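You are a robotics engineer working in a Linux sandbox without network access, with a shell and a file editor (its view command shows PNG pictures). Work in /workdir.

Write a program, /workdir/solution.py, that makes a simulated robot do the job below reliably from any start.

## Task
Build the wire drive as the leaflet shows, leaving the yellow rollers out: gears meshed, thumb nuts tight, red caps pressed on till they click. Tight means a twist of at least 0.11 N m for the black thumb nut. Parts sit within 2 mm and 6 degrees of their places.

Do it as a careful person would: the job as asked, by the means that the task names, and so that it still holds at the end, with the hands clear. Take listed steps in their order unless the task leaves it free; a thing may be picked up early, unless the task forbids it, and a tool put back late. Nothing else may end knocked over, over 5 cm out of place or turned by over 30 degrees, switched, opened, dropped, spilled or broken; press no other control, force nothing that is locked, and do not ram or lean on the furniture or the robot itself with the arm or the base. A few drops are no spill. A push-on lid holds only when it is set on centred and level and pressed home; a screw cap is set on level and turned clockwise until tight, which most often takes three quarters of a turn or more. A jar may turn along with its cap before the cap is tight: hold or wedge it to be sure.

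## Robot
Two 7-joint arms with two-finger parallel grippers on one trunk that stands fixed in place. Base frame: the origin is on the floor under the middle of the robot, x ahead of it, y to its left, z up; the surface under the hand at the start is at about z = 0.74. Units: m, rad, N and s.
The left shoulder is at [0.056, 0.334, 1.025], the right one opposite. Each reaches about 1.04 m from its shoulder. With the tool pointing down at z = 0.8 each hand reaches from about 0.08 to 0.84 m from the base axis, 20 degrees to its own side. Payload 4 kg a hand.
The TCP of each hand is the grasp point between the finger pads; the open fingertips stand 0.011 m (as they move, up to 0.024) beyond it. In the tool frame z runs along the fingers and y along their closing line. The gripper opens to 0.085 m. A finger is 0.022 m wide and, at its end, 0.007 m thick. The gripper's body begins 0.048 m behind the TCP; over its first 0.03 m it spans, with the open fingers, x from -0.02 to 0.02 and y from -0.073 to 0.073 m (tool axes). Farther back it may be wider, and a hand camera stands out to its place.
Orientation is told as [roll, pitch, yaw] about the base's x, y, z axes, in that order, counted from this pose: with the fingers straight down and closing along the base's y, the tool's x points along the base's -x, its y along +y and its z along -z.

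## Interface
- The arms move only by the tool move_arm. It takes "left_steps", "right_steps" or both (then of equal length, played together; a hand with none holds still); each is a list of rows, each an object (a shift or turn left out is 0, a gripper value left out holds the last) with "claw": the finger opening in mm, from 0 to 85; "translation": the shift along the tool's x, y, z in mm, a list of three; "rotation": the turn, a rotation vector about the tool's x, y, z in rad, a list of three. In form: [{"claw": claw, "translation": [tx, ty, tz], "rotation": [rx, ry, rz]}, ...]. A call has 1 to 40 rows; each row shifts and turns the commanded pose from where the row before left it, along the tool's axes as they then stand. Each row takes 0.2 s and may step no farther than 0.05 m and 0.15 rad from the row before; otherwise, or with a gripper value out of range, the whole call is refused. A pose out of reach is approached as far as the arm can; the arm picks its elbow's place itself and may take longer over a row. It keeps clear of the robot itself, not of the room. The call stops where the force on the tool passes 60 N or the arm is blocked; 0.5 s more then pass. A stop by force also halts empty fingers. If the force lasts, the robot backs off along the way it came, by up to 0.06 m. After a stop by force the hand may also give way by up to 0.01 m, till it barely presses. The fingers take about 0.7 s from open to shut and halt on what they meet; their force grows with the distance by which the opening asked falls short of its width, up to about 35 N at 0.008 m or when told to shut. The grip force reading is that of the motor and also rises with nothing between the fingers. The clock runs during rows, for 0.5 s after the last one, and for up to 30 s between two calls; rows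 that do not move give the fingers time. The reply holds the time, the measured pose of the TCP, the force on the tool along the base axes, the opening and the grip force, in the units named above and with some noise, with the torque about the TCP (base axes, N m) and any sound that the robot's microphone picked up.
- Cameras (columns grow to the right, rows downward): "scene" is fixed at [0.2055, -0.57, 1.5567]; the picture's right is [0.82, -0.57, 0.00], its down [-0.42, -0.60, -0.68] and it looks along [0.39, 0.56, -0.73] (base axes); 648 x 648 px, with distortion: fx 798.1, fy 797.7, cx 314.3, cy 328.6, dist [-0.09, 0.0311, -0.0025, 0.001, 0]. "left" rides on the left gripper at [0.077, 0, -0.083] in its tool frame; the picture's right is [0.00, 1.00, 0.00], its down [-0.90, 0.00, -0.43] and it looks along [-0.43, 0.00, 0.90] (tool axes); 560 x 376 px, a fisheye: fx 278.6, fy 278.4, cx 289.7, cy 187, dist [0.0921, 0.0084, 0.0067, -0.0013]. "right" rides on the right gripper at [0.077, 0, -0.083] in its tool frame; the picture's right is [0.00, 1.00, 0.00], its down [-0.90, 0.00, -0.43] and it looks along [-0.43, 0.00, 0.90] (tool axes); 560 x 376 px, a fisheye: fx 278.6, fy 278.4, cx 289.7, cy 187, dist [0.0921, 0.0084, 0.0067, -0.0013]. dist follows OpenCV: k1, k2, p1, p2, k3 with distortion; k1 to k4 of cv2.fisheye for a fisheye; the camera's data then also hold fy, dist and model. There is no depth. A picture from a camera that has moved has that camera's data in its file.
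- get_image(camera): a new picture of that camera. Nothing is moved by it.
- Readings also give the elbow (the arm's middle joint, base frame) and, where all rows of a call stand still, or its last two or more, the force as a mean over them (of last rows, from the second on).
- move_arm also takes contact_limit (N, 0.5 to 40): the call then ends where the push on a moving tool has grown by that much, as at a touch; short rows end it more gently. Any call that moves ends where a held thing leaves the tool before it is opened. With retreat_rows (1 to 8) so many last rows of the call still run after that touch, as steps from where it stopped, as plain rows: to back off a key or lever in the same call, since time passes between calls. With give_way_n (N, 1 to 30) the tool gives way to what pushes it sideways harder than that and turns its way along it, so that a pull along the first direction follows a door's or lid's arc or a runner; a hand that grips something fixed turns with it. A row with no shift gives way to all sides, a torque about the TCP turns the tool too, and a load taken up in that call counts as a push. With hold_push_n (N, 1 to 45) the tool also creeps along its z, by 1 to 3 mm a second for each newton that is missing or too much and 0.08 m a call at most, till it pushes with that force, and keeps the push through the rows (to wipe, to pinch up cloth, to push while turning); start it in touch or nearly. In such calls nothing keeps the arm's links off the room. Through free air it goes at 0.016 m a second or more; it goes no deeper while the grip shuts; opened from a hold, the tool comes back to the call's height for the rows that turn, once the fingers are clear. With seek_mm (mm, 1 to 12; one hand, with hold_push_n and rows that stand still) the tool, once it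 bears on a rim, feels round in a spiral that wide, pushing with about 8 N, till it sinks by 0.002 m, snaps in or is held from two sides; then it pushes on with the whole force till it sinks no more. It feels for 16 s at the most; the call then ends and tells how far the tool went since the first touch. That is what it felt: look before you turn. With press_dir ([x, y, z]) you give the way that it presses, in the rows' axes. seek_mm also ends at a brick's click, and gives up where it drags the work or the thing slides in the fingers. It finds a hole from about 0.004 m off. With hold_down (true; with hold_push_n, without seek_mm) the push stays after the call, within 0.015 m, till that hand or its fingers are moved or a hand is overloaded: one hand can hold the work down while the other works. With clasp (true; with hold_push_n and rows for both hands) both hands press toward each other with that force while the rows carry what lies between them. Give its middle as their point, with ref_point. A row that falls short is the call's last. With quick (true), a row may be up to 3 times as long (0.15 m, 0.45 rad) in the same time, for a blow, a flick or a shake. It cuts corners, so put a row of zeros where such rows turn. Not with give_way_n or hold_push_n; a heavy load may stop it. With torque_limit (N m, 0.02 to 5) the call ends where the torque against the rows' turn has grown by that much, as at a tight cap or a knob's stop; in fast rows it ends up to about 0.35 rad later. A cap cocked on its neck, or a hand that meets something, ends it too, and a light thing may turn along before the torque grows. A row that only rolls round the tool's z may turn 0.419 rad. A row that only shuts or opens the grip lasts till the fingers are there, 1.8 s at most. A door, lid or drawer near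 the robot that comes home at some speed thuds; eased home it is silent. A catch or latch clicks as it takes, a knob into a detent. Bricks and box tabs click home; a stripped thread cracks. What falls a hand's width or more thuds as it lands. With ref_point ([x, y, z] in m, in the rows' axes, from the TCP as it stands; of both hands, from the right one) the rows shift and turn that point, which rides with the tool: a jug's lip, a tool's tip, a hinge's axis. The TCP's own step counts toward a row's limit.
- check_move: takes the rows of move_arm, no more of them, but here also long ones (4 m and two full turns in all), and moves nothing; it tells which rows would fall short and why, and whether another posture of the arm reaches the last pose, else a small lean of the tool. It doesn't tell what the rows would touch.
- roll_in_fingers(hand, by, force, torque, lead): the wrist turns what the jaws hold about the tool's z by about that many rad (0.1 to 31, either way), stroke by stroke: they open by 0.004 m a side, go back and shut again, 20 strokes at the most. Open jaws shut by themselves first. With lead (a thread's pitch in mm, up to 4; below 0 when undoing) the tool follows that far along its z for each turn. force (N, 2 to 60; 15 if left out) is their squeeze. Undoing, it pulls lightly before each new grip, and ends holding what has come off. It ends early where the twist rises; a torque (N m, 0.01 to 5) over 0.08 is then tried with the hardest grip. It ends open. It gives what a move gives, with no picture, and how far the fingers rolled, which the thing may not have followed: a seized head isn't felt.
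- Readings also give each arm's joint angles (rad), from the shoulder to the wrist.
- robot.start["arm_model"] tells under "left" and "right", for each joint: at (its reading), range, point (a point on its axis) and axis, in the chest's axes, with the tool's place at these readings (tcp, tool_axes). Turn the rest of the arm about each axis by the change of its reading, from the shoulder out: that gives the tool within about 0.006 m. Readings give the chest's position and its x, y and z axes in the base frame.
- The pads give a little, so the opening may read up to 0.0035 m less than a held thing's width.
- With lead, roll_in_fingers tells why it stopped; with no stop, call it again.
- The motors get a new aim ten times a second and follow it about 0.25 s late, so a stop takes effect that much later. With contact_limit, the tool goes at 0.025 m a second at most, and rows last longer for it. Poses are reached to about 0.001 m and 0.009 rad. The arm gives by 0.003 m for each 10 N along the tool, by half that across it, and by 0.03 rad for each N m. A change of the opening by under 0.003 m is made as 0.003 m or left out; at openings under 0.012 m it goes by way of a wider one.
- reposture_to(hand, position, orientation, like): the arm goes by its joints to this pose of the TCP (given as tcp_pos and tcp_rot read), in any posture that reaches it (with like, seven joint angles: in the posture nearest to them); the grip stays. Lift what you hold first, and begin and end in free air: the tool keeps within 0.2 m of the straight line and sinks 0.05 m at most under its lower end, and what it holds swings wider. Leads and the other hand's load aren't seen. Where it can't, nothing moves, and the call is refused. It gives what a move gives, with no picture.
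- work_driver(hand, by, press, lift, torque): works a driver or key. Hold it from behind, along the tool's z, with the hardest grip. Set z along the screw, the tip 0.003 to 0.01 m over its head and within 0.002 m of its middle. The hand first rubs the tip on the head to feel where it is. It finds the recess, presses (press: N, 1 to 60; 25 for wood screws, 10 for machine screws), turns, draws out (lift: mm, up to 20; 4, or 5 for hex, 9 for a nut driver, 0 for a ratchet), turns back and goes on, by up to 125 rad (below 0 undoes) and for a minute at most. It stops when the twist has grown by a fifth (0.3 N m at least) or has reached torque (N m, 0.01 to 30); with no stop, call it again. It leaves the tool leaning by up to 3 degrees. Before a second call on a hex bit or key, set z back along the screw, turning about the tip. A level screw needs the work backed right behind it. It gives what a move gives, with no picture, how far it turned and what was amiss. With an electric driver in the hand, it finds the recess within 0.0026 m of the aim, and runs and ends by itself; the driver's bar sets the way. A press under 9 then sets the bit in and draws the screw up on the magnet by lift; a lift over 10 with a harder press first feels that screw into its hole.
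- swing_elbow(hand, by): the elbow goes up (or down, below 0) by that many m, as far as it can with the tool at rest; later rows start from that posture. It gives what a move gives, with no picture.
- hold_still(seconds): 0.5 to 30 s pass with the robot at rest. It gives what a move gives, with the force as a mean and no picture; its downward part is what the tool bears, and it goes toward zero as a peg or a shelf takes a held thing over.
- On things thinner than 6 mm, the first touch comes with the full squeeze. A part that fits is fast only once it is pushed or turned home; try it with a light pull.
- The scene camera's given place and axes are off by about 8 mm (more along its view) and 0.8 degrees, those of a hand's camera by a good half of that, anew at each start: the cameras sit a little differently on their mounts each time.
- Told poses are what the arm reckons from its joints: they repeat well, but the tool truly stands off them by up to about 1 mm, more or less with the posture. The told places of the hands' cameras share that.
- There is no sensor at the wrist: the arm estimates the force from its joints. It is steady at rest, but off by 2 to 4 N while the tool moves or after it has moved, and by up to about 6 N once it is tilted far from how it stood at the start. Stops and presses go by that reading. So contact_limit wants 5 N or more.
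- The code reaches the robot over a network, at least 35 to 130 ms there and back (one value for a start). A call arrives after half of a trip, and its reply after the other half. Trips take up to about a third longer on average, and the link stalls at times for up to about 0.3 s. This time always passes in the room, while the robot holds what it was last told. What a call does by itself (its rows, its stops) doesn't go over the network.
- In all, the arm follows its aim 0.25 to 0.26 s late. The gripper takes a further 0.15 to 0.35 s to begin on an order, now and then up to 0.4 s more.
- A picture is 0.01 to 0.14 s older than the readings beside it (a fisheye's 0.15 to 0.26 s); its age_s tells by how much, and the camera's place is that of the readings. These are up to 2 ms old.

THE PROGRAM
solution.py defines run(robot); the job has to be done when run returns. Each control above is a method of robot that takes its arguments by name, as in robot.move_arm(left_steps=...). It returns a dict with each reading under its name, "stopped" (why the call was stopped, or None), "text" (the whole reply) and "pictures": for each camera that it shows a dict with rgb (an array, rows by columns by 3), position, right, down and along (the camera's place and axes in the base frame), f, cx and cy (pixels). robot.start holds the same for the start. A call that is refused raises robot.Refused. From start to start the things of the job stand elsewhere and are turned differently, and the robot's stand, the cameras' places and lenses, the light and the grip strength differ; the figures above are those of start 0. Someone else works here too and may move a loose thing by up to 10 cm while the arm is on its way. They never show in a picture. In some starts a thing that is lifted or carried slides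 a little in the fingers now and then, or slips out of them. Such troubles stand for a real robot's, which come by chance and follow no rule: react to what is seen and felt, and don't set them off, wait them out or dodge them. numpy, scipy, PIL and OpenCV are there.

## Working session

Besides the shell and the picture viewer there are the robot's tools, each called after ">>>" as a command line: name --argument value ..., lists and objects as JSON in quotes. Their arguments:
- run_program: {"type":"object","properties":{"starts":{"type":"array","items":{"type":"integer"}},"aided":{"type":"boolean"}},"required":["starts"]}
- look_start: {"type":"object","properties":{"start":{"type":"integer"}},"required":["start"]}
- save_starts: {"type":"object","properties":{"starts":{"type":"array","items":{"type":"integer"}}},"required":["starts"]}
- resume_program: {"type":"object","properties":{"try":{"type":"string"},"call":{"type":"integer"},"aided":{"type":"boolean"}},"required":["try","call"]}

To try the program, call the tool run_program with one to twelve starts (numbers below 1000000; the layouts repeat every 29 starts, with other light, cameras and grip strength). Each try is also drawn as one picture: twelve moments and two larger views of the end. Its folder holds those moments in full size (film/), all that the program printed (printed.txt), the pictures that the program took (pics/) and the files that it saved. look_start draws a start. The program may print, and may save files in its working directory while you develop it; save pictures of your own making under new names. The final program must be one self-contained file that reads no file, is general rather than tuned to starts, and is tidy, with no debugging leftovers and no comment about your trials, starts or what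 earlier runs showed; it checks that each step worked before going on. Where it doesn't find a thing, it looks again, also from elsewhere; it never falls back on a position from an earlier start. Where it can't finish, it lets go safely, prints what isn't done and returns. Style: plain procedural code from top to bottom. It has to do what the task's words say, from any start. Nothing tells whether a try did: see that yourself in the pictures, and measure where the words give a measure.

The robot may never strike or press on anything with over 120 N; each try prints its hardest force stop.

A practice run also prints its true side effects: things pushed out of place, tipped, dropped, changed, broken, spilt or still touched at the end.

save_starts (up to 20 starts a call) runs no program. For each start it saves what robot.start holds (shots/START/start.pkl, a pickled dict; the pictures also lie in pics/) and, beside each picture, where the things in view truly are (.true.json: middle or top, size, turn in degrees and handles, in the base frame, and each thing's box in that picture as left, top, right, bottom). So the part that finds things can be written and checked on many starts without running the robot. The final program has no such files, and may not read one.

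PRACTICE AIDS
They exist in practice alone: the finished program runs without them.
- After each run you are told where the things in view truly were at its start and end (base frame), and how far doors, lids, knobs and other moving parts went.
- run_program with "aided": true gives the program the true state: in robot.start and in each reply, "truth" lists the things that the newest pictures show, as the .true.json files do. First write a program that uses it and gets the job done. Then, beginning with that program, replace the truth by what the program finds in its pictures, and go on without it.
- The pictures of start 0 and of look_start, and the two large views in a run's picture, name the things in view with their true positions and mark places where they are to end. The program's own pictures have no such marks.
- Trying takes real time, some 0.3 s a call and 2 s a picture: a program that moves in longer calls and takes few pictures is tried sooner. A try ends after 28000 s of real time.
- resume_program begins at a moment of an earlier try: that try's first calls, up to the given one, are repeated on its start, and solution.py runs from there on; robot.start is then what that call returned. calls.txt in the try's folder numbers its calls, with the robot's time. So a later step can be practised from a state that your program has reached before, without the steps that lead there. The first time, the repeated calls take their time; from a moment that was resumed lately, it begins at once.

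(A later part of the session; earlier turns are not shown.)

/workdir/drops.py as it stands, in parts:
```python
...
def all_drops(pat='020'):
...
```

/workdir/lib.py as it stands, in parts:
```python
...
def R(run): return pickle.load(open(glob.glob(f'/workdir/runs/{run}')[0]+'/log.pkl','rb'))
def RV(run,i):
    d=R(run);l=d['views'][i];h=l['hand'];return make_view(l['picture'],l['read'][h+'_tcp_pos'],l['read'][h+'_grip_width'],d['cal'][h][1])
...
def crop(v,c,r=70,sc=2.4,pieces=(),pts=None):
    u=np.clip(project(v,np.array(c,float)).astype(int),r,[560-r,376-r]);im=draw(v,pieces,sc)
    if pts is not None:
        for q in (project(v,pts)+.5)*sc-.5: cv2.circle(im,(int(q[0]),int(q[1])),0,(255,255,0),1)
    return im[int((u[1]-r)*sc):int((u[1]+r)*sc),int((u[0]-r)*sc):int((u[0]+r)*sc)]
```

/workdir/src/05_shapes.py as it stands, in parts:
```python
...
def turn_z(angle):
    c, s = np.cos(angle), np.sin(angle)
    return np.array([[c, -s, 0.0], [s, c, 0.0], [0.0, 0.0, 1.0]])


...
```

```bash
cd /workdir && cat src/60_handle.py src/70_build.py src/x_dev.py build.py
```

```text
# ---------------------------------------------------------------- picking up and setting down

def lower(bot, hand, pose, pace=0.003, limit=8, **options):
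    """Goes to the pose slowly and stops at a touch. Returns how far above it the hand is then."""
    move(bot, hand, pose, pace=pace, contact_limit=limit, **options)
    return measured(bot, hand)[0][2] - pose[2]


def holding(bot, held):
    return "left the tool" not in (bot.read["stopped"] or "") and bot.read[held.hand + "_grip_width"] > held.width - 0.0045


def look_about(bot, hand, point):
    """Looks at the mat all round this point, for a part that has been moved or has fallen."""
    arm = bot.arm[hand]
    rise(bot, hand)
    winding = np.clip(SIDE[hand] * (arm.pose[3] - azimuth(hand, arm.pose)), 0.3, 4.5)
    notice(bot, hand, look_from(bot, hand, view_pose(hand, np.array([*point[:2], bot.table]), winding, 0.0, 0.27)))


def aim(bot, grasp):
    """Brings the open fingers over the part and looks at it closely. Returns it as seen, or None if it isn't right."""
    hand, part, name = grasp.hand, grasp.part, grasp.part.name
    expected = part.position
    if not travel(bot, hand, grasp.pose, claw=grasp.width + PICK_SPARE):
        dbg("travel failed")  #DBG
        park(bot, hand)
        return None
    above = raised(grasp.pose, 0.04 - KINDS[name].grip)
    if lower(bot, hand, above, pace=0.005, limit=12, rest=2) > 0.003:
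        dbg("blocked above")  #DBG
        look_about(bot, hand, expected)
        return None
    view = look(bot, hand)
    hidden = notice(bot, hand, view)
    seen = pin_down(view, hidden, changed(part, name=name, position=expected), table_of(bot, hand))
    dbg("aim", name, part.name, seen.position * 1000, (seen.position - expected) * 1000, "yaw", turn_of(seen.axes), "fit", seen.fit, "score", seen.score, part.votes)  #DBG
    if part.name != name or seen.fit < 0.5 or seen.score < 0.17:
        look_about(bot, hand, expected)
        return None
    bot.parts = [other for other in bot.parts if apart(other.position, seen.position) > radius_of(seen)] + [part]
    part.position, part.axes = seen.position, seen.axes
    return seen


def pick_up(bot, grasp):
    """Takes the part. Returns how it lies in the hand, or None if it isn't held."""
    hand, part = grasp.hand, grasp.part
    yaw, lean = grasp.pose[3:]
    part.failures.append((hand, yaw))
    seen = aim(bot, grasp)
    if seen is None:
        return None
    if part.name == "guide":
        yaw += wrap(turn_of(seen.axes) - yaw, np.pi / 2)
    final = best_grasp(hand, seen, surroundings(bot, hand, but=part), [yaw], [lean], PICK_SPARE)
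    if not final or final.width != grasp.width or abs(yaw - grasp.pose[3]) > 0.3 or final.free < min(grasp.free - 0.0005, 0.002):
        dbg("replan", final and final.free, grasp.free, yaw - grasp.pose[3])  #DBG
        return None
    lower(bot, hand, at_height(final.pose, bot.arm[hand].pose[2] - 0.003))
    if lower(bot, hand, final.pose) > 0.0015:
        dbg("blocked")  #DBG
        return None
    dbg("down err", (measured(bot, hand)[0] - final.pose[:3]) * 1000)  #DBG
    width = set_claw(bot, hand, final.width - 0.009)
    if not -0.0035 < width - final.width < 0.0015:
        dbg("bad width", width)  #DBG
        set_claw(bot, hand, final.width + PICK_SPARE)
        return None
    view = look(bot, hand)
    hidden = cover(view, own_hand(view)[2:] + fixture(bot, hand), 2)
    gripped = refine(view, hidden, seen, 0.001 * np.eye(3)[:2], [0.04 * UP])
    position, axes = measured(bot, hand)
    top = max(piece[:, 2].max() for piece in fixture(bot, hand))
    held = SimpleNamespace(hand=hand, name=part.name, width=final.width, lean=lean, fit=gripped.fit,
                           offset=(gripped.position - position) @ axes, axes=axes.T @ gripped.axes,
                           height=top - bot.table + position[2] - np.vstack(body(gripped))[:, 2].min() + 0.014)
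    dbg("held", width, "offset", held.offset * 1000, "shift", (gripped.position - seen.position) @ axes * 1000, "twist", wrap(turn_of(gripped.axes) - turn_of(seen.axes)), "fit", gripped.fit)  #DBG
    bot.bare |= apart(GRID, part.position) < radius_of(part) + 0.012
    forget(bot, part)
    bot.held = held
    rise(bot, hand, held.height)
    return held if holding(bot, held) else lost(bot, held)


def in_fingers(bot, held):
    """Looks how the held part lies now: it may have slid along the fingers or swung about their closing line."""
    view = look(bot, held.hand)
    hidden = cover(view, own_hand(view)[2:], 2)
    maps, (position, axes) = edge_maps(view, hidden), measured(bot, held.hand)
    guesses = []
    for swing in np.arange(-0.5, 0.51, 0.125):
        for slide in np.arange(-0.002, 0.0101, 0.001):
            guess = SimpleNamespace(name=held.name, position=position + axes @ (held.offset + slide * UP),
                                    axes=axes @ turn_y(swing) @ held.axes)
            guesses.append(changed(guess, score=edge_scores(view, maps, *edges_of(view, guess), 1).max()))
    guesses.sort(key=lambda guess: -guess.score)
    shifts, turns = (axes * [0.0004, 0.0004, 0.0015]).T, 0.05 * axes.T[1:]
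    return max((refine(view, hidden, guess, shifts, turns) for guess in guesses[:4]), key=lambda part: part.fit + part.score)


def lost(bot, held):
    """Lets a part that has slipped from the fingers come to rest, and looks where it is."""
    print(f"The {held.name} slipped out of the fingers.")
    bot.held = None
    point = measured(bot, held.hand)[0]
    bot.read = bot.robot.hold_still(seconds=2)
    look_about(bot, held.hand, point)


def carry(bot, held, pose):
    """Takes the held part over this pose, just high enough to clear the fixture. False if it was lost on the way."""
    for _ in range(2):
        arrived = travel(bot, held.hand, pose, held.height)
        if not holding(bot, held):
            lost(bot, held)
            return False
        if arrived:
            return True
        park(bot, held.hand)
    raise Trouble(f"the arm can't get to where the {held.name} is to go")


def let_go(bot, held, spare):
    set_claw(bot, held.hand, held.width + spare)
    bot.held = None


def set_down(bot, held, step):
    """Puts the held part on a free spot of the mat."""
    hand = held.hand
    pose = plan_set_down(bot, held, step)
    dbg("set down", pose)  #DBG
    if not carry(bot, held, pose):
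        return
    for gap, pace, limit in [(0.012, 0.005, 12), (-0.001, 0.002, 8)]:
        lower(bot, hand, raised(pose, gap), pace, limit)
        if not holding(bot, held):
            return lost(bot, held)
    let_go(bot, held, PICK_SPARE)
    rise(bot, hand, rest=2)
    notice(bot, hand, look(bot, hand))
# ---------------------------------------------------------------- fitting the parts

STILL = {"translation": [0.0, 0.0, 0.0]}


def meshing_tooth(bot, step):
    """Where a tooth of this gear has to point, on the plate, to meet a gap of the wheel that drives it."""
    place = MM * np.array([*step[1:3], 0.0])
    driver, tooth, count = PINION, bot.pinion_tooth, 16
    for part in bot.built:
        if apart(part.position, place) < 0.04:
            driver, tooth, count = part.position, turn_of(part.axes), 18
    way = np.arctan2(*(place - driver)[[1, 0]])
    return way + np.pi - wrap(tooth - way, 2 * np.pi / count) * count / 18 + np.pi / 18


def slide_on(bot, held, seat, pose):
    """Lowers the held part onto its post; a gear that lands on teeth is turned till it meshes. True if it went on."""
    hand, arm = held.hand, bot.arm[held.hand]
    lower(bot, hand, raised(arm.pose, -0.004))
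    dbg("entry err", (measured(bot, hand)[0] - pose[:3]) * 1000, bot.read[hand + "_tcp_rot"])  #DBG
    goal = raised(pose, -0.002)
    for twist in (0.045, -0.045, 0.09, -0.09, 0.135, -0.135, 0.18, 0.0):
        if not holding(bot, held):
            return False
        gap = lower(bot, hand, goal, pace=0.002) - 0.002
        dbg("gap", gap * 1000, (measured(bot, hand)[0] - pose[:3])[:2] * 1000, bot.read[hand + "_ft_force"])  #DBG
        if holding(bot, held) and gap <= 0.0015: dev_check(bot, held, seat)  #DBG
        if holding(bot, held) and gap > 0.0015:
            part = in_fingers(bot, held)
            gap = part.position[2] - seat.position[2] if tilt_of(part) < 0.08 else np.inf
            dbg("in fingers", (part.position - seat.position) * 1000, "tilt", np.degrees(tilt_of(part)), part.fit, part.score)  #DBG
        if gap < 0.002 or gap > 0.011 or held.name != "gear" or not holding(bot, held):
            break
        goal[3] = pose[3] + twist
        move(bot, hand, raised(arm.pose, 0.002), at_height(goal, arm.pose[2] + 0.002), pace=0.002)
    return holding(bot, held) and gap < 0.002


def tighten(bot, held):
    """Runs the thumb nut down its stud till it is tight."""
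    hand = held.hand
    for _ in range(6):
        bot.read = bot.robot.roll_in_fingers(hand=hand, by=14, force=25, torque=0.22, lead=1.0)
        bot.held = None
        follow_reading(bot, hand, 1)
        dbg("rolled", bot.read.get("fingers rolled"), bot.arm[hand].pose)  #DBG
        if "torque asked for" in (bot.read["stopped"] or ""):
            return True
    return False


def press_cap(bot, hand, seat, yaw):
    """Presses the cap with the shut fingertips till it clicks."""
    arm = bot.arm[hand]
    top = np.array([*(seat.position + UP * (KINDS["cap"].height / 2 + fingertip(0.0))), yaw, 0.0])
    move(bot, hand, at_height(arm.pose, top[2] + 0.012), raised(top, 0.012), pace=0.01)
    set_claw(bot, hand, 0.0)
    gap = lower(bot, hand, raised(top, -0.003), pace=0.002)
    dbg("cap touch", gap * 1000 - 3)  #DBG
    for force in (30, 45, 45):
        bot.read = bot.robot.move_arm(**{hand + "_steps": [STILL] * 10}, hold_push_n=force)
        follow_reading(bot, hand, 1)
        dbg("press", force, (arm.pose - top)[:3] * 1000, bot.read[hand + "_ft_force"])  #DBG
        if "snap" in str(bot.read.get("heard")):
            return True
    return False


def inspect(bot, hand, step, twist):
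    """Looks at the part on the plate. Returns it in the plate's frame if it sits in its place, or None."""
    arm, seat = bot.arm[hand], seat_of(bot, hand, step, home=True)
    seat.axes = turn_z(twist)
    move(bot, hand, at_height(arm.pose, bot.table + 0.125), pace=0.02, rest=2)
    move(bot, hand, arm.pose, claw=0.06, rest=3)
    view = look(bot, hand)
    notice(bot, hand, view)
    seen = refine(view, cover(view, own_hand(view), 2), seat, np.diag([0.0004, 0.0004, 0.002]), [0.05 * UP])
    off = seen.position - seat.position
    dbg("inspect", step, off * 1000, wrap(turn_of(seen.axes) - twist), seen.fit)  #DBG
    if seen.fit < 0.3 or np.linalg.norm(off) > 0.002:
        return None
    frame = turn_z(arm.plate[3])
    return changed(seen, position=(seat.position - arm.plate[:3]) @ frame, axes=frame.T @ seen.axes)


def fit(bot, held, step):
    """Fits the held part. True if it is in its place, False if it is loose again and has to be fetched anew."""
    hand, arm = held.hand, bot.arm[held.hand]
    place = plan_place(bot, hand, step)
    seat, yaw = place.part, place.pose[3]
    twist = turn_of(DOWN @ held.axes)
    if held.name == "gear":
        yaw += wrap(arm.plate[3] + meshing_tooth(bot, step) - twist - yaw, KINDS["gear"].period)
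    elif held.name == "guide":
        yaw += wrap(turn_of(seat.axes) - twist - yaw, np.pi)
    # The rollers of a pair all but touch, so the second one keeps a little to its own side.
    aside = turn_z(arm.plate[3])[:, 0] * (0.0004 if held.name == "black roller" else 0.0)
    pose = carrying_pose(held, seat.position + aside, yaw)
    dbg("place", step, pose, "free", place.free * 1000, "cost", place.cost)  #DBG
    if not carry(bot, held, pose):
        return False
    if not slide_on(bot, held, seat, pose):
        if holding(bot, held):
            set_down(bot, held, step)
        else:
            lost(bot, held)
        return False
    twist += arm.pose[3]
    if held.name == "thumb nut":
        if not tighten(bot, held):
            raise Trouble("a thumb nut doesn't get tight")
    else:
        let_go(bot, held, PLACE_SPARE)
    if held.name == "cap" and not press_cap(bot, hand, seat, yaw):
        raise Trouble("a cap doesn't click")
    part = inspect(bot, hand, step, twist)
    if part is None:
        raise Trouble(f"the {held.name} doesn't sit in its place")
    bot.built.append(part)
    if held.name == "thumb nut":
        park(bot, hand)
    return True


def install(bot, step):
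    """Fetches a part for this step of the leaflet and fits it."""
    name = step[0]
    for _ in range(14):
        if not candidates(bot, name):
            search(bot, name)
        grasp = plan_pick(bot, step, candidates(bot, name))
        dbg("PICK", name, grasp.hand, grasp.pose, "direct", grasp.direct, "free", grasp.free * 1000, "cost", grasp.cost)  #DBG
        held = pick_up(bot, grasp)
        if held and not grasp.direct:
            set_down(bot, held, step)
        elif held and fit(bot, held, step):
            return
    raise Trouble(f"the {name} could not be fitted")


def run(robot):
    arms = {hand: SimpleNamespace(position=np.zeros(3), axes=DOWN, pose=np.zeros(5), plate=None,
                                  mount=np.r_[CAMERA_IN_TOOL @ CAMERA_AXES, 0.0, 0.0, 0.0]) for hand in HANDS}
    bot = SimpleNamespace(robot=robot, read=robot.start, arm=arms, table=TABLE_GUESS, busy=None, held=None,
                          parts=[], built=[], bare=np.zeros(GRID.shape[:2], bool), pinion_tooth=0.0)
    dev_start(bot)  #DBG
    try:
        for hand in HANDS:
            follow_reading(bot, hand, 1)
            park(bot, hand)
        for hand in HANDS:
            survey(bot, hand)
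        dev_parts(bot)  #DBG
        for step in STEPS:
            install(bot, step)
        look_from(bot, bot.busy, view_pose(bot.busy, bot.arm[bot.busy].plate[:3], 0.5, 0.0, 0.24))
        print("The wire drive is built.")
        return
    except (Trouble, robot.Refused) as trouble:
        print(f"Stopped, as {trouble}. Not done:", ", ".join(step[0] for step in STEPS[len(bot.built):]))
        if bot.held:
            set_down(bot, bot.held, STEPS[len(bot.built)])
    if bot.busy:
        park(bot, bot.busy)
import pickle, time as _time, traceback, copy
np.set_printoptions(precision=3, suppress=True, linewidth=200)
_DEV = SimpleNamespace(file=None, bot=None, views=[], t0=_time.time())
def _fmt(a):
    if isinstance(a, (float, np.floating)): return '%.3f' % a
    if isinstance(a, dict): return '{' + ', '.join(f'{k}: {_fmt(v)}' for k, v in a.items()) + '}'
    return str(a)
def dbg(*args):
    if _DEV.file: print('%6.1f' % _DEV.bot.read.get('clock', 0), *map(_fmt, args), file=_DEV.file, flush=True)
class _Proxy:
    def __init__(self, robot): self.r = robot; self.Refused = robot.Refused; self.start = robot.start; self.n = 0
    def __getattr__(self, name):
        def call(**kw):
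            r = getattr(self.r, name)(**kw); self.n += 1
            extra = {k: str(v)[:160] for k, v in r.items() if not k.startswith(('left', 'right', 'chest', 'arm_')) and k not in ('text', 'clock', 'pictures', 'truth') and v is not None}
            if extra and name != 'get_image': dbg('   call', self.n, name, extra)
            if name == 'get_image':
                b = _DEV.bot; h = kw['camera']
                _DEV.views.append(dict(hand=h, read={k: v for k, v in b.read.items() if k not in ('pictures', 'text', 'truth')}, picture=r['pictures'][h], truth=r.get('truth'), call=self.n,
                                       built=[vars(p).copy() for p in b.built], parts=[copy.deepcopy(vars(p)) for p in b.parts], held=b.held and vars(b.held).copy(), by=[f.name for f in traceback.extract_stack()[-5:-2]]))
                dbg('   view', len(_DEV.views) - 1, 'call', self.n, _DEV.views[-1]['by'][-2:], b.read[h + '_joint angles'])
            return r
        return call
def dev_start(bot):
    _DEV.file = open('dbg.txt', 'w'); _DEV.bot = bot; bot.robot = _Proxy(bot.robot)
def dev_parts(bot):
    for p in sorted(bot.parts, key=lambda p: p.name): dbg('part', p.name, p.position, p.clarity, p.votes)
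_run = run
def run(robot):
    try: _run(robot)
    finally:
        b = _DEV.bot
        pickle.dump(dict(views=_DEV.views, cal={h: (b.arm[h].plate, b.arm[h].mount) for h in HANDS}, bare=b.bare), open('log.pkl', 'wb'))
        print('real %.0f s, clock %.0f, pictures %d' % (_time.time() - _DEV.t0, b.read.get('clock', 0), len(_DEV.views)))
def dev_check(bot, held, seat):
    part = in_fingers(bot, held)
    dbg("dev in fingers", held.name, (part.position - seat.position) * 1000, "tilt", np.degrees(tilt_of(part)), part.fit, part.score)
import sys,glob
dev=len(sys.argv)>1 and sys.argv[1]=='dev'
parts=sorted(glob.glob('/workdir/src/[0-9]*.py'))+(['/workdir/src/x_dev.py']+sys.argv[2:] if dev else [])
s='\n\n'.join(open(p).read() for p in parts)
if not dev: s=''.join(l for l in s.splitlines(True) if not l.rstrip().endswith('#DBG'))
compile(s,'solution.py','exec');open('/workdir/solution.py','w').write(s);print(len(s.splitlines()),'lines')
```

```bash
cd /workdir && cat lib.py drops.py exp/drops.py mkexp.py dl.sh sub.py; ls runs; ls exp; ls start0/pics
```

```text
import glob,time,pickle,sys,functools,copy
for f in sorted(glob.glob('/workdir/src/[0-9]*.py')): exec(compile(open(f).read(),f,'exec'))
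from data import *
from mont import mont
from truthlib import truth
np.set_printoptions(precision=2,suppress=True,linewidth=170)
MOUNT0=np.r_[CAMERA_IN_TOOL@CAMERA_AXES,0,0,0]
def V(l,mount=MOUNT0): return make_view(l[2],l[1][l[0]+'_tcp_pos'],l[1][l[0]+'_grip_width'],mount)
def draw(v,pieces,sc=1,im=None,col=(0,255,255)):
    if im is None: im=cv2.resize(v.rgb[:,:,::-1].astype(np.uint8),None,fx=sc,fy=sc,interpolation=cv2.INTER_CUBIC)
    for p in pieces: cv2.polylines(im,[np.round(((project(v,contour(p,v.eye,.001)[0])+.5)*sc-.5)*16).astype(np.int32)],True,col,1,cv2.LINE_AA,4)
    return im
import os
if os.path.exists('/workdir/cal.pkl'): CAL=pickle.load(open('/workdir/cal.pkl','rb'))
def W(s,i):
    l=log(s)[i];return V(l,CAL[s,l[0]][1])
NAME={'drive gear':'gear','grooved blue roller':'blue roller','plain black roller':'black roller','grooved yellow roller':'yellow roller','brass wire guide':'guide','black thumb nut':'thumb nut','red axle cap':'cap'}
def HID(s,i,v):
    p=CAL[s,log(s)[i][0]][0]
    return cover(v,own_hand(v)+placed([PLATE]+UNDER_PLATE+ON_PLATE,p[:3],turn_z(p[3])),2)
def dbg(*a): print(*a)
@functools.lru_cache(4)
def R(run): return pickle.load(open(glob.glob(f'/workdir/runs/{run}')[0]+'/log.pkl','rb'))
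def RV(run,i):
    d=R(run);l=d['views'][i];h=l['hand'];return make_view(l['picture'],l['read'][h+'_tcp_pos'],l['read'][h+'_grip_width'],d['cal'][h][1])
def RB(run,i):
    d=R(run);l=d['views'][i]
    return SimpleNamespace(arm={h:SimpleNamespace(plate=d['cal'][h][0],mount=d['cal'][h][1]) for h in HANDS},table=.74,busy=l['hand'],parts=[SimpleNamespace(**p) for p in copy.deepcopy(l['parts'])],built=[SimpleNamespace(**p) for p in l['built']],bare=d['bare'].copy(),held=l['held'] and SimpleNamespace(**l['held']),read=l['read'])
def crop(v,c,r=70,sc=2.4,pieces=(),pts=None):
    u=np.clip(project(v,np.array(c,float)).astype(int),r,[560-r,376-r]);im=draw(v,pieces,sc)
    if pts is not None:
        for q in (project(v,pts)+.5)*sc-.5: cv2.circle(im,(int(q[0]),int(q[1])),0,(255,255,0),1)
    return im[int((u[1]-r)*sc):int((u[1]+r)*sc),int((u[0]-r)*sc):int((u[0]+r)*sc)]
from lib import *
import re,ast
def all_drops(pat='020'):
    out=[]
    for f in sorted(glob.glob(f'runs/{pat}_start*/dbg.txt')):
        run=f.split('/')[1]
        for l in open(f):
            m=re.match(r'.*DROP (\d+) (\d+) .*?(\[\{.*\}\])$',l)
            if m:
                t=ast.literal_eval(m[3])[0];out.append((run,list(range(int(m[1]),int(m[2]))),NAME[t['name']],t))
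    return out
def forced_drop(bot, held, step, rng):
    hand = held.hand; arm = bot.arm[hand]
    place = plan_place(bot, hand, step)
    pose = at_height(carrying_pose(held, place.part.position, place.pose[3]), bot.table + held.height)
    way = unit((pose - arm.pose) * [1, 1, 0, 0, 0])
    d = 0 if rng.random() < .25 else rng.uniform(0, .07)
    move(bot, hand, pose - way * (d + .04))
    rows = [{'translation': (1000 * s * way[:3] @ arm.axes).tolist()} for s in (.04, min(d, .04))] + [{}] * (3 if d else 0)
    if d: rows[1]['claw'] = 1000 * held.width + 4
    bot.read = bot.robot.move_arm(**{hand + '_steps': rows})
    if not d: set_claw(bot, hand, held.width + .004)
    follow_reading(bot, hand, 1); bot.held = None
    bot.read = bot.robot.hold_still(seconds=2)
    return d
def drop_views(bot, hand, name, before):
    view = look_from(bot, hand, view_pose(hand, bot.arm[hand].plate[:3], .5, 0, .27)); notice(bot, hand, view)
    new = [t for t in _DEV.views[-1]['truth'] if name.split()[0] in t['name'] and name.split()[-1] in t['name'] and not any(u['name'] == t['name'] and np.linalg.norm(np.subtract(u['centre'], t['centre'])) < .003 for u in before)]
    return new
def _run(robot):
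    arms = {hand: SimpleNamespace(position=np.zeros(3), axes=DOWN, pose=np.zeros(5), plate=None, mount=np.r_[CAMERA_IN_TOOL @ CAMERA_AXES, 0.0, 0.0, 0.0]) for hand in HANDS}
    bot = SimpleNamespace(robot=robot, read=robot.start, arm=arms, table=TABLE_GUESS, busy=None, held=None, parts=[], built=[], bare=np.zeros(GRID.shape[:2], bool), pinion_tooth=0.0)
    dev_start(bot)
    rng = np.random.default_rng(int(robot.start['pictures']['scene']['rgb'].sum()))
    for hand in HANDS:
        follow_reading(bot, hand, 1); park(bot, hand)
    for hand in HANDS: survey(bot, hand)
    k = int(rng.choice(STAGES))
    for step in STEPS[:k]: install(bot, step)
    todo = {0: [0, 1, 2, 3, 9, 11], 2: [2, 3, 4, 8, 9, 11], 4: [4, 5, 6, 8, 9, 11], 6: [6, 7, 8, 9, 11, 12], 9: [9, 10, 11, 12, 9, 11]}[k]
    print('stage', k)
    for i in todo + todo[:2]:
        step = STEPS[i]; name = step[0]
        for _ in range(4):
            if not candidates(bot, name): break
            grasp = plan_pick(bot, step, candidates(bot, name)); held = pick_up(bot, grasp)
            if held and not grasp.direct: set_down(bot, held, step)
            elif held:
                before = [t for l in _DEV.views for t in l['truth']]
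                d = forced_drop(bot, held, step, rng); hand = held.hand; plate = bot.arm[hand].plate[:3]
                new = drop_views(bot, hand, name, before)
                c = np.array(new[0]['centre']) if new else plate
                first = len(_DEV.views) - 1
                if not new or new[0]['tilt'] > 3 or c[2] > .76:
                    for how in [(.5, -.4, .17), (1.5, 0, .17), (2.5, 0, .17), (3.5, 0.2, .17)]: look_from(bot, hand, view_pose(hand, c, *how))
                    bot.parts = [p for p in bot.parts if apart(p.position, c) > .025]
                line = ' '.join(map(str, [name, step[1:3], 'd %.0f' % (d * 1000), [(np.round((t['centre'] - plate) * 1000).astype(int).tolist(), t['tilt']) for t in new]]))
                print(line); dbg('DROP', first, len(_DEV.views), line, new)
                break
    park(bot, bot.busy)
STAGES = [0, 2, 4, 6, 9, 9]
"""usage: mkexp.py run view_index body.py  -> solution.py that restores the state of that view and runs body(bot)"""
import sys,pickle,glob,os,numpy as np,base64,zlib
run,i,body=sys.argv[1],int(sys.argv[2]),sys.argv[3]
d=pickle.load(open(f'/workdir/runs/{run}/log.pkl','rb'));l=d['views'][i]
tooth=[float(x.split()[-1]) for x in open(f'/workdir/runs/{run}/dbg.txt') if ' pinion ' in x][-1]
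state=dict(cal=d['cal'],bare=d['bare'],built=l['built'],parts=l['parts'],held=l['held'],hand=l['hand'],tooth=np.radians(tooth))
src=f'''
import base64, zlib
_STATE = pickle.loads(zlib.decompress(base64.b64decode({base64.b64encode(zlib.compress(pickle.dumps(state)))!r})))
def _run(robot):
    arms = {{hand: SimpleNamespace(position=np.zeros(3), axes=DOWN, pose=np.zeros(5), plate=_STATE['cal'][hand][0], mount=_STATE['cal'][hand][1]) for hand in HANDS}}
    bot = SimpleNamespace(robot=robot, read=robot.start, arm=arms, table=arms['right'].plate[2] - PLATE_HEIGHT, busy=_STATE['hand'], held=_STATE['held'] and SimpleNamespace(**_STATE['held']),
                          parts=[SimpleNamespace(**p) for p in _STATE['parts']], built=[SimpleNamespace(**p) for p in _STATE['built']], bare=_STATE['bare'], pinion_tooth=_STATE['tooth'])
    dev_start(bot)
    dbg(' pinion', np.degrees(bot.pinion_tooth))
    for hand in HANDS:
        arms[hand].pose[3] = yaw_at(hand, robot.start[hand + '_tcp_pos'], 2.5)
        follow_reading(bot, hand, 1)
    experiment(bot)
'''+open(body).read()
open('/workdir/exp_tmp.py','w').write(src)
os.system('python3 /workdir/build.py dev /workdir/exp_tmp.py')
#!/bin/bash
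grep -v "   view" $1/dbg.txt | sed -e "s/, [a-z]* joints allow a turn about the tool's z of: \[[^]]*\]//; s/[a-z]* joints allow a turn about the tool's z of: \[[^]]*\]\(, \)\?//" | grep -v "{}$" | cut -c1-${2:-200}
def sub(f,a,b):
    f='/workdir/src/'+f;s=open(f).read();assert s.count(a)==1,(f,a,s.count(a));open(f,'w').write(s.replace(a,b))
003_start0
004_start0
005_start0
006_start0
007_start0
008_start0
009_start0
010_start1
010_start22
011_start12
011_start14
011_start17
011_start2
011_start20
011_start28
011_start3
011_start5
011_start7
011_start9
012_start0
013_start14
013_start17
013_start20
013_start22
013_start28
013_start3
013_start7
013_start9
014_start28
015_start9
016_start3
017_start7
018_start7
019_start7
020_start1
020_start12
020_start2
020_start28
020_start3
020_start5
020_start7
020_start9
021_start0
drops.py
ins.py
kin.py
000_left.json
000_left.png
000_right.json
000_right.png
000_scene.json
000_scene.png
```

View /workdir/start0/pics/000_scene.png

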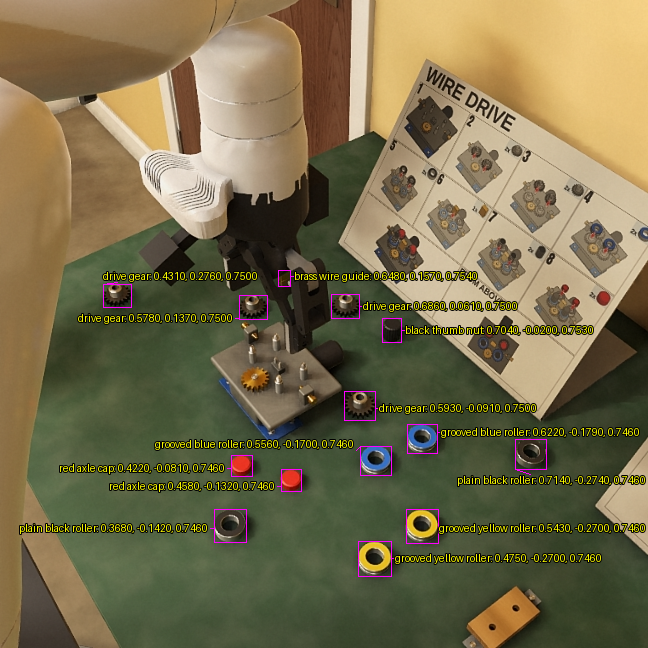

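```bash
cd /workdir && python3 build.py && python3 - <<'E'
from drops import *
for r,v,n,t in all_drops():
    p=R(r)['cal']['right'][0]
    print(r,v[0],len(v),n,np.round((np.array(t['centre'])-p[:3])@turn_z(p[3])*1000).astype(int),t['tilt'],t.get('yaw'))
print(t)
E
grep -h "slipped\|Stopped" runs/01[1-9]*/printed.txt runs/020*/printed.txt | sort | uniq -c; for f in runs/01[13]*/ runs/020*/; do echo $f $(grep -c "left the tool" $f/dbg.txt); done
```

```text
1210 lines
020_start1 30 1 gear [171  97 -35] 0 -50.0
020_start1 33 5 gear [ 15 -51  20] 98 -38.0
020_start1 40 5 blue roller [-17  29  15] 0 167.0
020_start1 47 5 guide [  2 -22  21] 146 158.0
020_start1 54 5 thumb nut [-18  29  41] 0 6.0
020_start1 61 5 cap [42  3  7] 180 -125.0
020_start1 71 1 gear [102  80 -35] 0 73.0
020_start1 74 5 gear [59  2  8] 25 84.0
020_start2 22 5 gear [ 4 21 13] 132 121.0
020_start2 29 5 gear [-18 -30  10] 0 -68.0
020_start2 36 1 gear [ 23 119 -36] 0 160.0
020_start2 39 5 gear [ 17 -33  27] 21 -159.0
020_start2 46 5 thumb nut [-22  48  12] 90 123.0
020_start2 53 5 cap [133  36 -35] 90 -52.0
020_start2 60 5 gear [-20  27  29] 16 163.0
020_start28 31 5 gear [21 30 28] 19 -64.0
020_start28 41 5 gear [  1 -30  21] 92 84.0
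020_start28 48 1 blue roller [  90 -189  -39] 0 21.0
020_start28 54 5 guide [-9  2 20] 44 -90.0
020_start28 61 5 thumb nut [-12 146 -33] 90 -110.0
020_start28 70 5 cap [12 19 39] 50 -127.0
020_start5 66 5 thumb nut [ 1 26 32] 91 -11.0
020_start5 81 1 cap [198 -74 -40] 0 -29.0
020_start5 87 5 cap [193  87 -40] 180 -24.0
020_start5 104 1 cap [202  22 -40] 0 102.0
020_start5 107 5 thumb nut [-103   84  -34] 90 72.0
020_start9 61 5 thumb nut [ 23 316 -35] 90 157.0
020_start9 68 5 thumb nut [-18 -30  39] 0 38.0
020_start9 75 5 cap [ 7 22 28] 22 -22.0
020_start9 82 5 cap [   1 -216  -36] 90 94.0
{'name': 'red axle cap', 'centre': [0.626, -0.226, 0.751], 'size': [0.023, 0.023, 0.012], 'yaw': 94.0, 'tilt': 90, 'foot_top_z': [0.735, 0.767]}
      1 Stopped, as a thumb nut doesn't get tight. Not done: thumb nut, cap, cap
      1 Stopped, as no blue roller was found on the table. Not done: blue roller, black roller, black roller, guide, thumb nut, thumb nut, cap, cap
      1 Stopped, as the black roller doesn't sit in its place. Not done: black roller, black roller, guide, thumb nut, thumb nut, cap, cap
      1 The black roller slipped out of the fingers.
      3 The blue roller slipped out of the fingers.
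      4 The gear slipped out of the fingers.
      3 The guide slipped out of the fingers.
runs/011_start12/
runs/011_start14/
runs/011_start17/
runs/011_start2/
runs/011_start20/
runs/011_start28/
runs/011_start3/
runs/011_start5/
runs/011_start7/
runs/011_start9/
runs/013_start14/ 0
runs/013_start17/ 0
runs/013_start20/ 0
runs/013_start22/ 3
runs/013_start28/ 1
runs/013_start3/ 0
runs/013_start7/ 0
runs/013_start9/ 0
runs/020_start1/ 0
runs/020_start12/ 0
runs/020_start2/ 0
runs/020_start28/ 1
runs/020_start3/ 3
runs/020_start5/ 0
runs/020_start7/ 3
runs/020_start9/ 0grep: runs/011_start12//dbg.txt: No such file or directory
grep: runs/011_start14//dbg.txt: No such file or directory
grep: runs/011_start17//dbg.txt: No such file or directory
grep: runs/011_start2//dbg.txt: No such file or directory
grep: runs/011_start20//dbg.txt: No such file or directory
grep: runs/011_start28//dbg.txt: No such file or directory
grep: runs/011_start3//dbg.txt: No such file or directory
grep: runs/011_start5//dbg.txt: No such file or directory
grep: runs/011_start7//dbg.txt: No such file or directory
grep: runs/011_start9//dbg.txt: No such file or directory
```

```bash
cd /workdir && for s in 28 5; do echo == $s; ./dl.sh runs/020_start$s 170 | grep -B6 -A4 "  in fingers\|[0-9] in fingers" | grep -v "call" | head -60; done; grep -h -B3 "left the tool" runs/01[1-9]*/dbg.txt runs/020*/dbg.txt | cut -c1-260 | grep -v "   view" | head -80
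```

```text
== 28
  80.2 down err [-0.317 -0.091  0.72 ]
  81.3 held 0.019 offset [-0.269 -0.026 25.798] shift [-0.072 -0.343  0.001] twist 0.006 fit 0.721
  83.0 place ('gear', -18, 30, 0, 0) [ 0.607  0.07   0.821 -2.329  0.   ] free 5.437 cost 4.510
  87.6 entry err [-0.153  0.232 39.8  ] [-0.002, 0.003, -2.332]
  92.6 gap 5.600 [ 0.047 -0.068] [-0.7, 0.6, -0.2]
  92.6 in fingers [0.196 0.08  5.709] tilt 0.169 0.612 0.242
  95.5 gap 0.200 [0.047 0.132] [-2.1, -0.4, 2.9]
  95.5 dev in fingers gear [0.145 0.17  0.712] tilt 1.615 0.558 0.199
 100.2 inspect ('gear', -18, 30, 0, 0) [-0.028  0.295 -0.068] 0.069 0.669
 100.2 PICK gear left [0.697 0.244 0.774 0.91  0.   ] direct True free 6.000 cost 2.877
== 5
 122.5 down err [-0.163 -0.337  0.463]
 123.7 held 0.019 offset [-0.386  0.368 25.441] shift [-0.056  0.169  0.   ] twist -0.001 fit 0.717
 125.5 place ('gear', -18, -30, 0, 0) [0.557 0.011 0.822 2.046 0.   ] free 5.437 cost 3.452
 130.1 entry err [-0.113  0.826 38.8  ] [-0.002, -0.002, 2.044]
 133.4 gap 18.000 [-0.313 -0.274] [-0.7, -0.6, -0.2]
 133.4 in fingers [-0.208 -0.179 17.953] tilt 0.402 0.725 0.295
 133.4 set down [0.42  0.139 0.776 0.52  0.   ]
 148.2 PICK gear left [0.421 0.139 0.775 0.52  0.   ] direct True free 6.000 cost 1.727
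 154.4 aim gear gear [420.492 139.361 750.259] [-0.222 -0.133  0.   ] yaw 0.109 fit 0.899 score 0.395 {gear: 1.452}
 158.3 down err [0.208 0.839 0.463]
 159.6 held 0.019 offset [ 0.314  0.358 25.441] shift [-0.2   1.03  0.  ] twist -0.002 fit 0.723
 161.4 place ('gear', -18, -30, 0, 0) [0.557 0.012 0.822 2.058 0.   ] free 5.437 cost 3.452
 165.8 entry err [ 0.222  0.106 38.5  ] [-0.002, -0.004, 2.063]
 169.3 gap 18.500 [ 0.022 -0.694] [-0.2, -0.5, -0.4]
 169.3 in fingers [ 0.024 -0.447 18.596] tilt 2.269 0.697 0.273
 169.3 set down [0.42  0.14  0.776 0.52  0.   ]
 184.1 PICK gear left [0.42  0.14  0.775 0.52  0.   ] direct True free 6.000 cost 1.727
 190.3 aim gear gear [419.767 139.462 750.259] [-0.234 -0.191  0.   ] yaw 0.076 fit 0.876 score 0.398 {gear: 1.481}
 194.3 down err [ 0.033  0.338 -0.237]
 119.7 held 0.018 offset [-0.554  0.144 25.04 ] shift [0.058 0.427 0.001] twist -0.002 fit 0.725
 119.7    call 71 move_arm {left joints allow a turn about the tool's z of: [2.269, -6.283]}
 121.6 place ('gear', -18, -30, 0, 0) [ 0.506 -0.039  0.82  -0.103  0.   ] free 5.237 cost 3.481
 121.6    call 72 move_arm {stopped: stopped in row 5 (left hand): the held thing left the tool; the commanded pose is now the measured one, left joints allow a turn about the tool's z of: [1.745, -6.283], heard: thud, stopped in row 5 (left hand): the held th
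--
 248.7 held 0.035 offset [-0.987 -0.034 21.413] shift [-0.216  1.032  0.003] twist -0.002 fit 0.839
 248.7    call 140 move_arm {right joints allow a turn about the tool's z of: [5.934, -1.571]}
 250.6 place ('blue roller', -18, 30, 8, 8) [0.505 0.021 0.821 0.066 0.   ] free 2.117 cost 6.486
 250.6    call 141 move_arm {stopped: stopped in row 4 (right hand): the held thing left the tool; the commanded pose is now the measured one, right joints allow a turn about the tool's z of: [6.109, -1.396], heard: thud, stopped in row 4 (right hand): the hel
--
 251.4 down err [ 0.241 -0.307 -1.094]
 252.8 held 0.036 offset [ 0.16  -0.007 22.05 ] shift [ 0.142 -0.169 -0.044] twist -0.001 fit 0.766
 252.8    call 139 move_arm {stopped: stopped in row 6 (left hand): the held thing left the tool; the commanded pose is now the measured one, stopped in row 6 (left hand): the held thing left the tool; the commanded pose is now the measured one}
--
 379.3 held 0.035 offset [ 0.072  0.31  19.704] shift [-0.13   0.234  0.   ] twist -0.003 fit 0.616
 381.3 set down [ 0.48   0.04   0.766 -0.26   0.   ]
 381.3    call 207 move_arm {stopped: stopped in row 6 (right hand): the held thing left the tool; the commanded pose is now the measured one, heard: thud, stopped in row 6 (right hand): the held thing left the tool; the commanded pose is now the measured one}
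--
 984.5 held 0.023 offset [-0.457  0.136 25.359] shift [0.251 0.158 0.122] twist -0.000 fit 0.759
 986.4 set down [0.489 0.105 0.768 0.52  0.45 ]
 989.7    call 337 move_arm {stopped: stopped in row 11 (left hand): the held thing left the tool; the commanded pose is now the measured one, stopped in row 11 (left hand): the held thing left the tool; the commanded pose is now the measured one}
--
 341.0 gap 6.800 [-1.105  0.246] [1.8, -1.3, -0.1]
 341.0    call 185 move_arm {stopped: stopped in row 5 (left hand): it sank and bears again, or is held from two sides; the commanded pose is now the measured one, the left tool went since the first touch: [0.0017, 0.0, 0.0003], stopped in row 5 (left hand): i
 349.2 seek [0.495 0.246 7.2  ]
 350.2    call 187 move_arm {stopped: stopped in row 3 (left hand): the held thing left the tool; the commanded pose is now the measured one, stopped in row 3 (left hand): the held thing left the tool; the commanded pose is now the measured one}
--
 262.5 down err [-0.303 -0.292 -0.293]
 263.9 held 0.035 offset [-0.336  0.02  20.698] shift [-0.085 -0.441  0.001] twist 0.001 fit 0.855
 265.6    call 153 move_arm {stopped: stopped in row 4 (right hand): the held thing left the tool; the commanded pose is now the measured one, stopped in row 4 (right hand): the held thing left the tool; the commanded pose is now the measured one}
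--
 118.8 down err [ 0.164  0.433 -0.033]
 120.0 held 0.019 offset [ 0.526 -0.236 25.045] shift [ 0.072 -0.154 -0.   ] twist -0.000 fit 0.746
 120.0    call 71 move_arm {stopped: stopped in row 5 (left hand): the held thing left the tool; the commanded pose is now the measured one, stopped in row 5 (left hand): the held thing left the tool; the commanded pose is now the measured one}
--
 139.0 held 0.018 offset [-0.112 -0.394 24.943] shift [0.276 0.136 0.   ] twist 0.069 fit 0.682
 140.8 place ('gear', -18, -30, 0, 0) [0.507 0.06  0.821 2.344 0.   ] free 5.437 cost 3.304
 140.8    call 84 move_arm {stopped: stopped in row 13 (left hand): the held thing left the tool; the commanded pose is now the measured one, stopped in row 13 (left hand): the held thing left the tool; the commanded pose is now the measured one}
--
 459.5 in fingers [-0.212  0.568 19.6  ] tilt 1.040 0.698 0.269
 459.5 set down [0.38  0.16  0.775 0.52  0.   ]
 461.5    call 254 move_arm {stopped: stopped in row 15 (left hand): the held thing left the tool; the commanded pose is now the measured one, heard: thud, stopped in row 15 (left hand): the held thing left the tool; the commanded pose is now the measured one}
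--
 365.4 down err [0.126 0.304 0.127]
 366.8 held 0.012 offset [-0.87  -0.188 26.728] shift [-1.118  0.04   0.002] twist -0.017 fit 0.822
 366.8    call 214 move_arm {stopped: stopped in row 5 (left hand): the held thing left the tool; the commanded pose is now the measured one, stopped in row 5 (left hand): the held thing left the tool; the commanded pose is now the measured one}
--
 585.9 down err [-0.43  -0.208 -0.873]
 587.1 held 0.012 offset [-1.544  0.295 26.525] shift [-1.004  0.274 -0.001] twist 0.006 fit 0.480
 587.1    call 342 move_arm {stopped: stopped in row 4 (left hand): the held thing left the tool; the commanded pose is now the measured one, stopped in row 4 (left hand): the held thing left the tool; the commanded pose is now the measured one}
--
 613.9 in fingers [ 1.854 -0.393  5.756] tilt 6.866 0.770 0.474
 613.9 set down [0.399 0.019 0.78  0.26  0.   ]
 618.6    call 361 move_arm {stopped: stopped in row 13 (left hand): the held thing left the tool; the commanded pose is now the measured one, stopped in row 13 (left hand): the held thing left the tool; the commanded pose is now the measured one}
```

```bash
cd /workdir && cat mont.py && python3 - <<'E'
from drops import *
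ims=[]
D=[d for d in all_drops() if len(d[1])>1]
for r,vs,n,t in D[:12]:
    for i in vs[1:]:
        ims.append(crop(RV(r,i),t['centre'],60,1.5))
def grid(ims,c):
    while len(ims)%c: ims.append(0*ims[0])
    return np.vstack([np.hstack(ims[i:i+c]) for i in range(0,len(ims),c)])
cv2.imwrite('v/d1.png',grid(ims,8))
ims=[]
for r,vs,n,t in D[12:]:
    for i in vs[1:]:
        ims.append(crop(RV(r,i),t['centre'],60,1.5))
cv2.imwrite('v/d2.png',grid(ims,8))
print(len(D))
E
```

```text
import sys,cv2,numpy as np
def mont(files,out,cols=2,scale=1.0,crop=None,label=True):
    ims=[]
    for f in files:
        im=cv2.imread(f) if isinstance(f,str) else f
        if crop: im=im[crop[1]:crop[3],crop[0]:crop[2]]
        im=cv2.resize(im,None,fx=scale,fy=scale,interpolation=cv2.INTER_CUBIC if scale>1 else cv2.INTER_AREA)
        if label and isinstance(f,str): cv2.putText(im,f.split('/')[-1][:-4],(3,15),0,0.5,(255,255,0),1)
        ims.append(im)
    H=max(i.shape[0] for i in ims);W=max(i.shape[1] for i in ims)
    ims=[np.pad(i,((0,H-i.shape[0]),(0,W-i.shape[1]),(0,0))) for i in ims]
    while len(ims)%cols: ims.append(np.zeros_like(ims[0]))
    cv2.imwrite(out,np.vstack([np.hstack(ims[i:i+cols]) for i in range(0,len(ims),cols)]))
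if __name__=='__main__':
    crop=None if sys.argv[4]=='-' else list(map(int,sys.argv[4].split(',')))
    mont(sys.argv[5:],sys.argv[1],int(sys.argv[2]),float(sys.argv[3]),crop)
24
```

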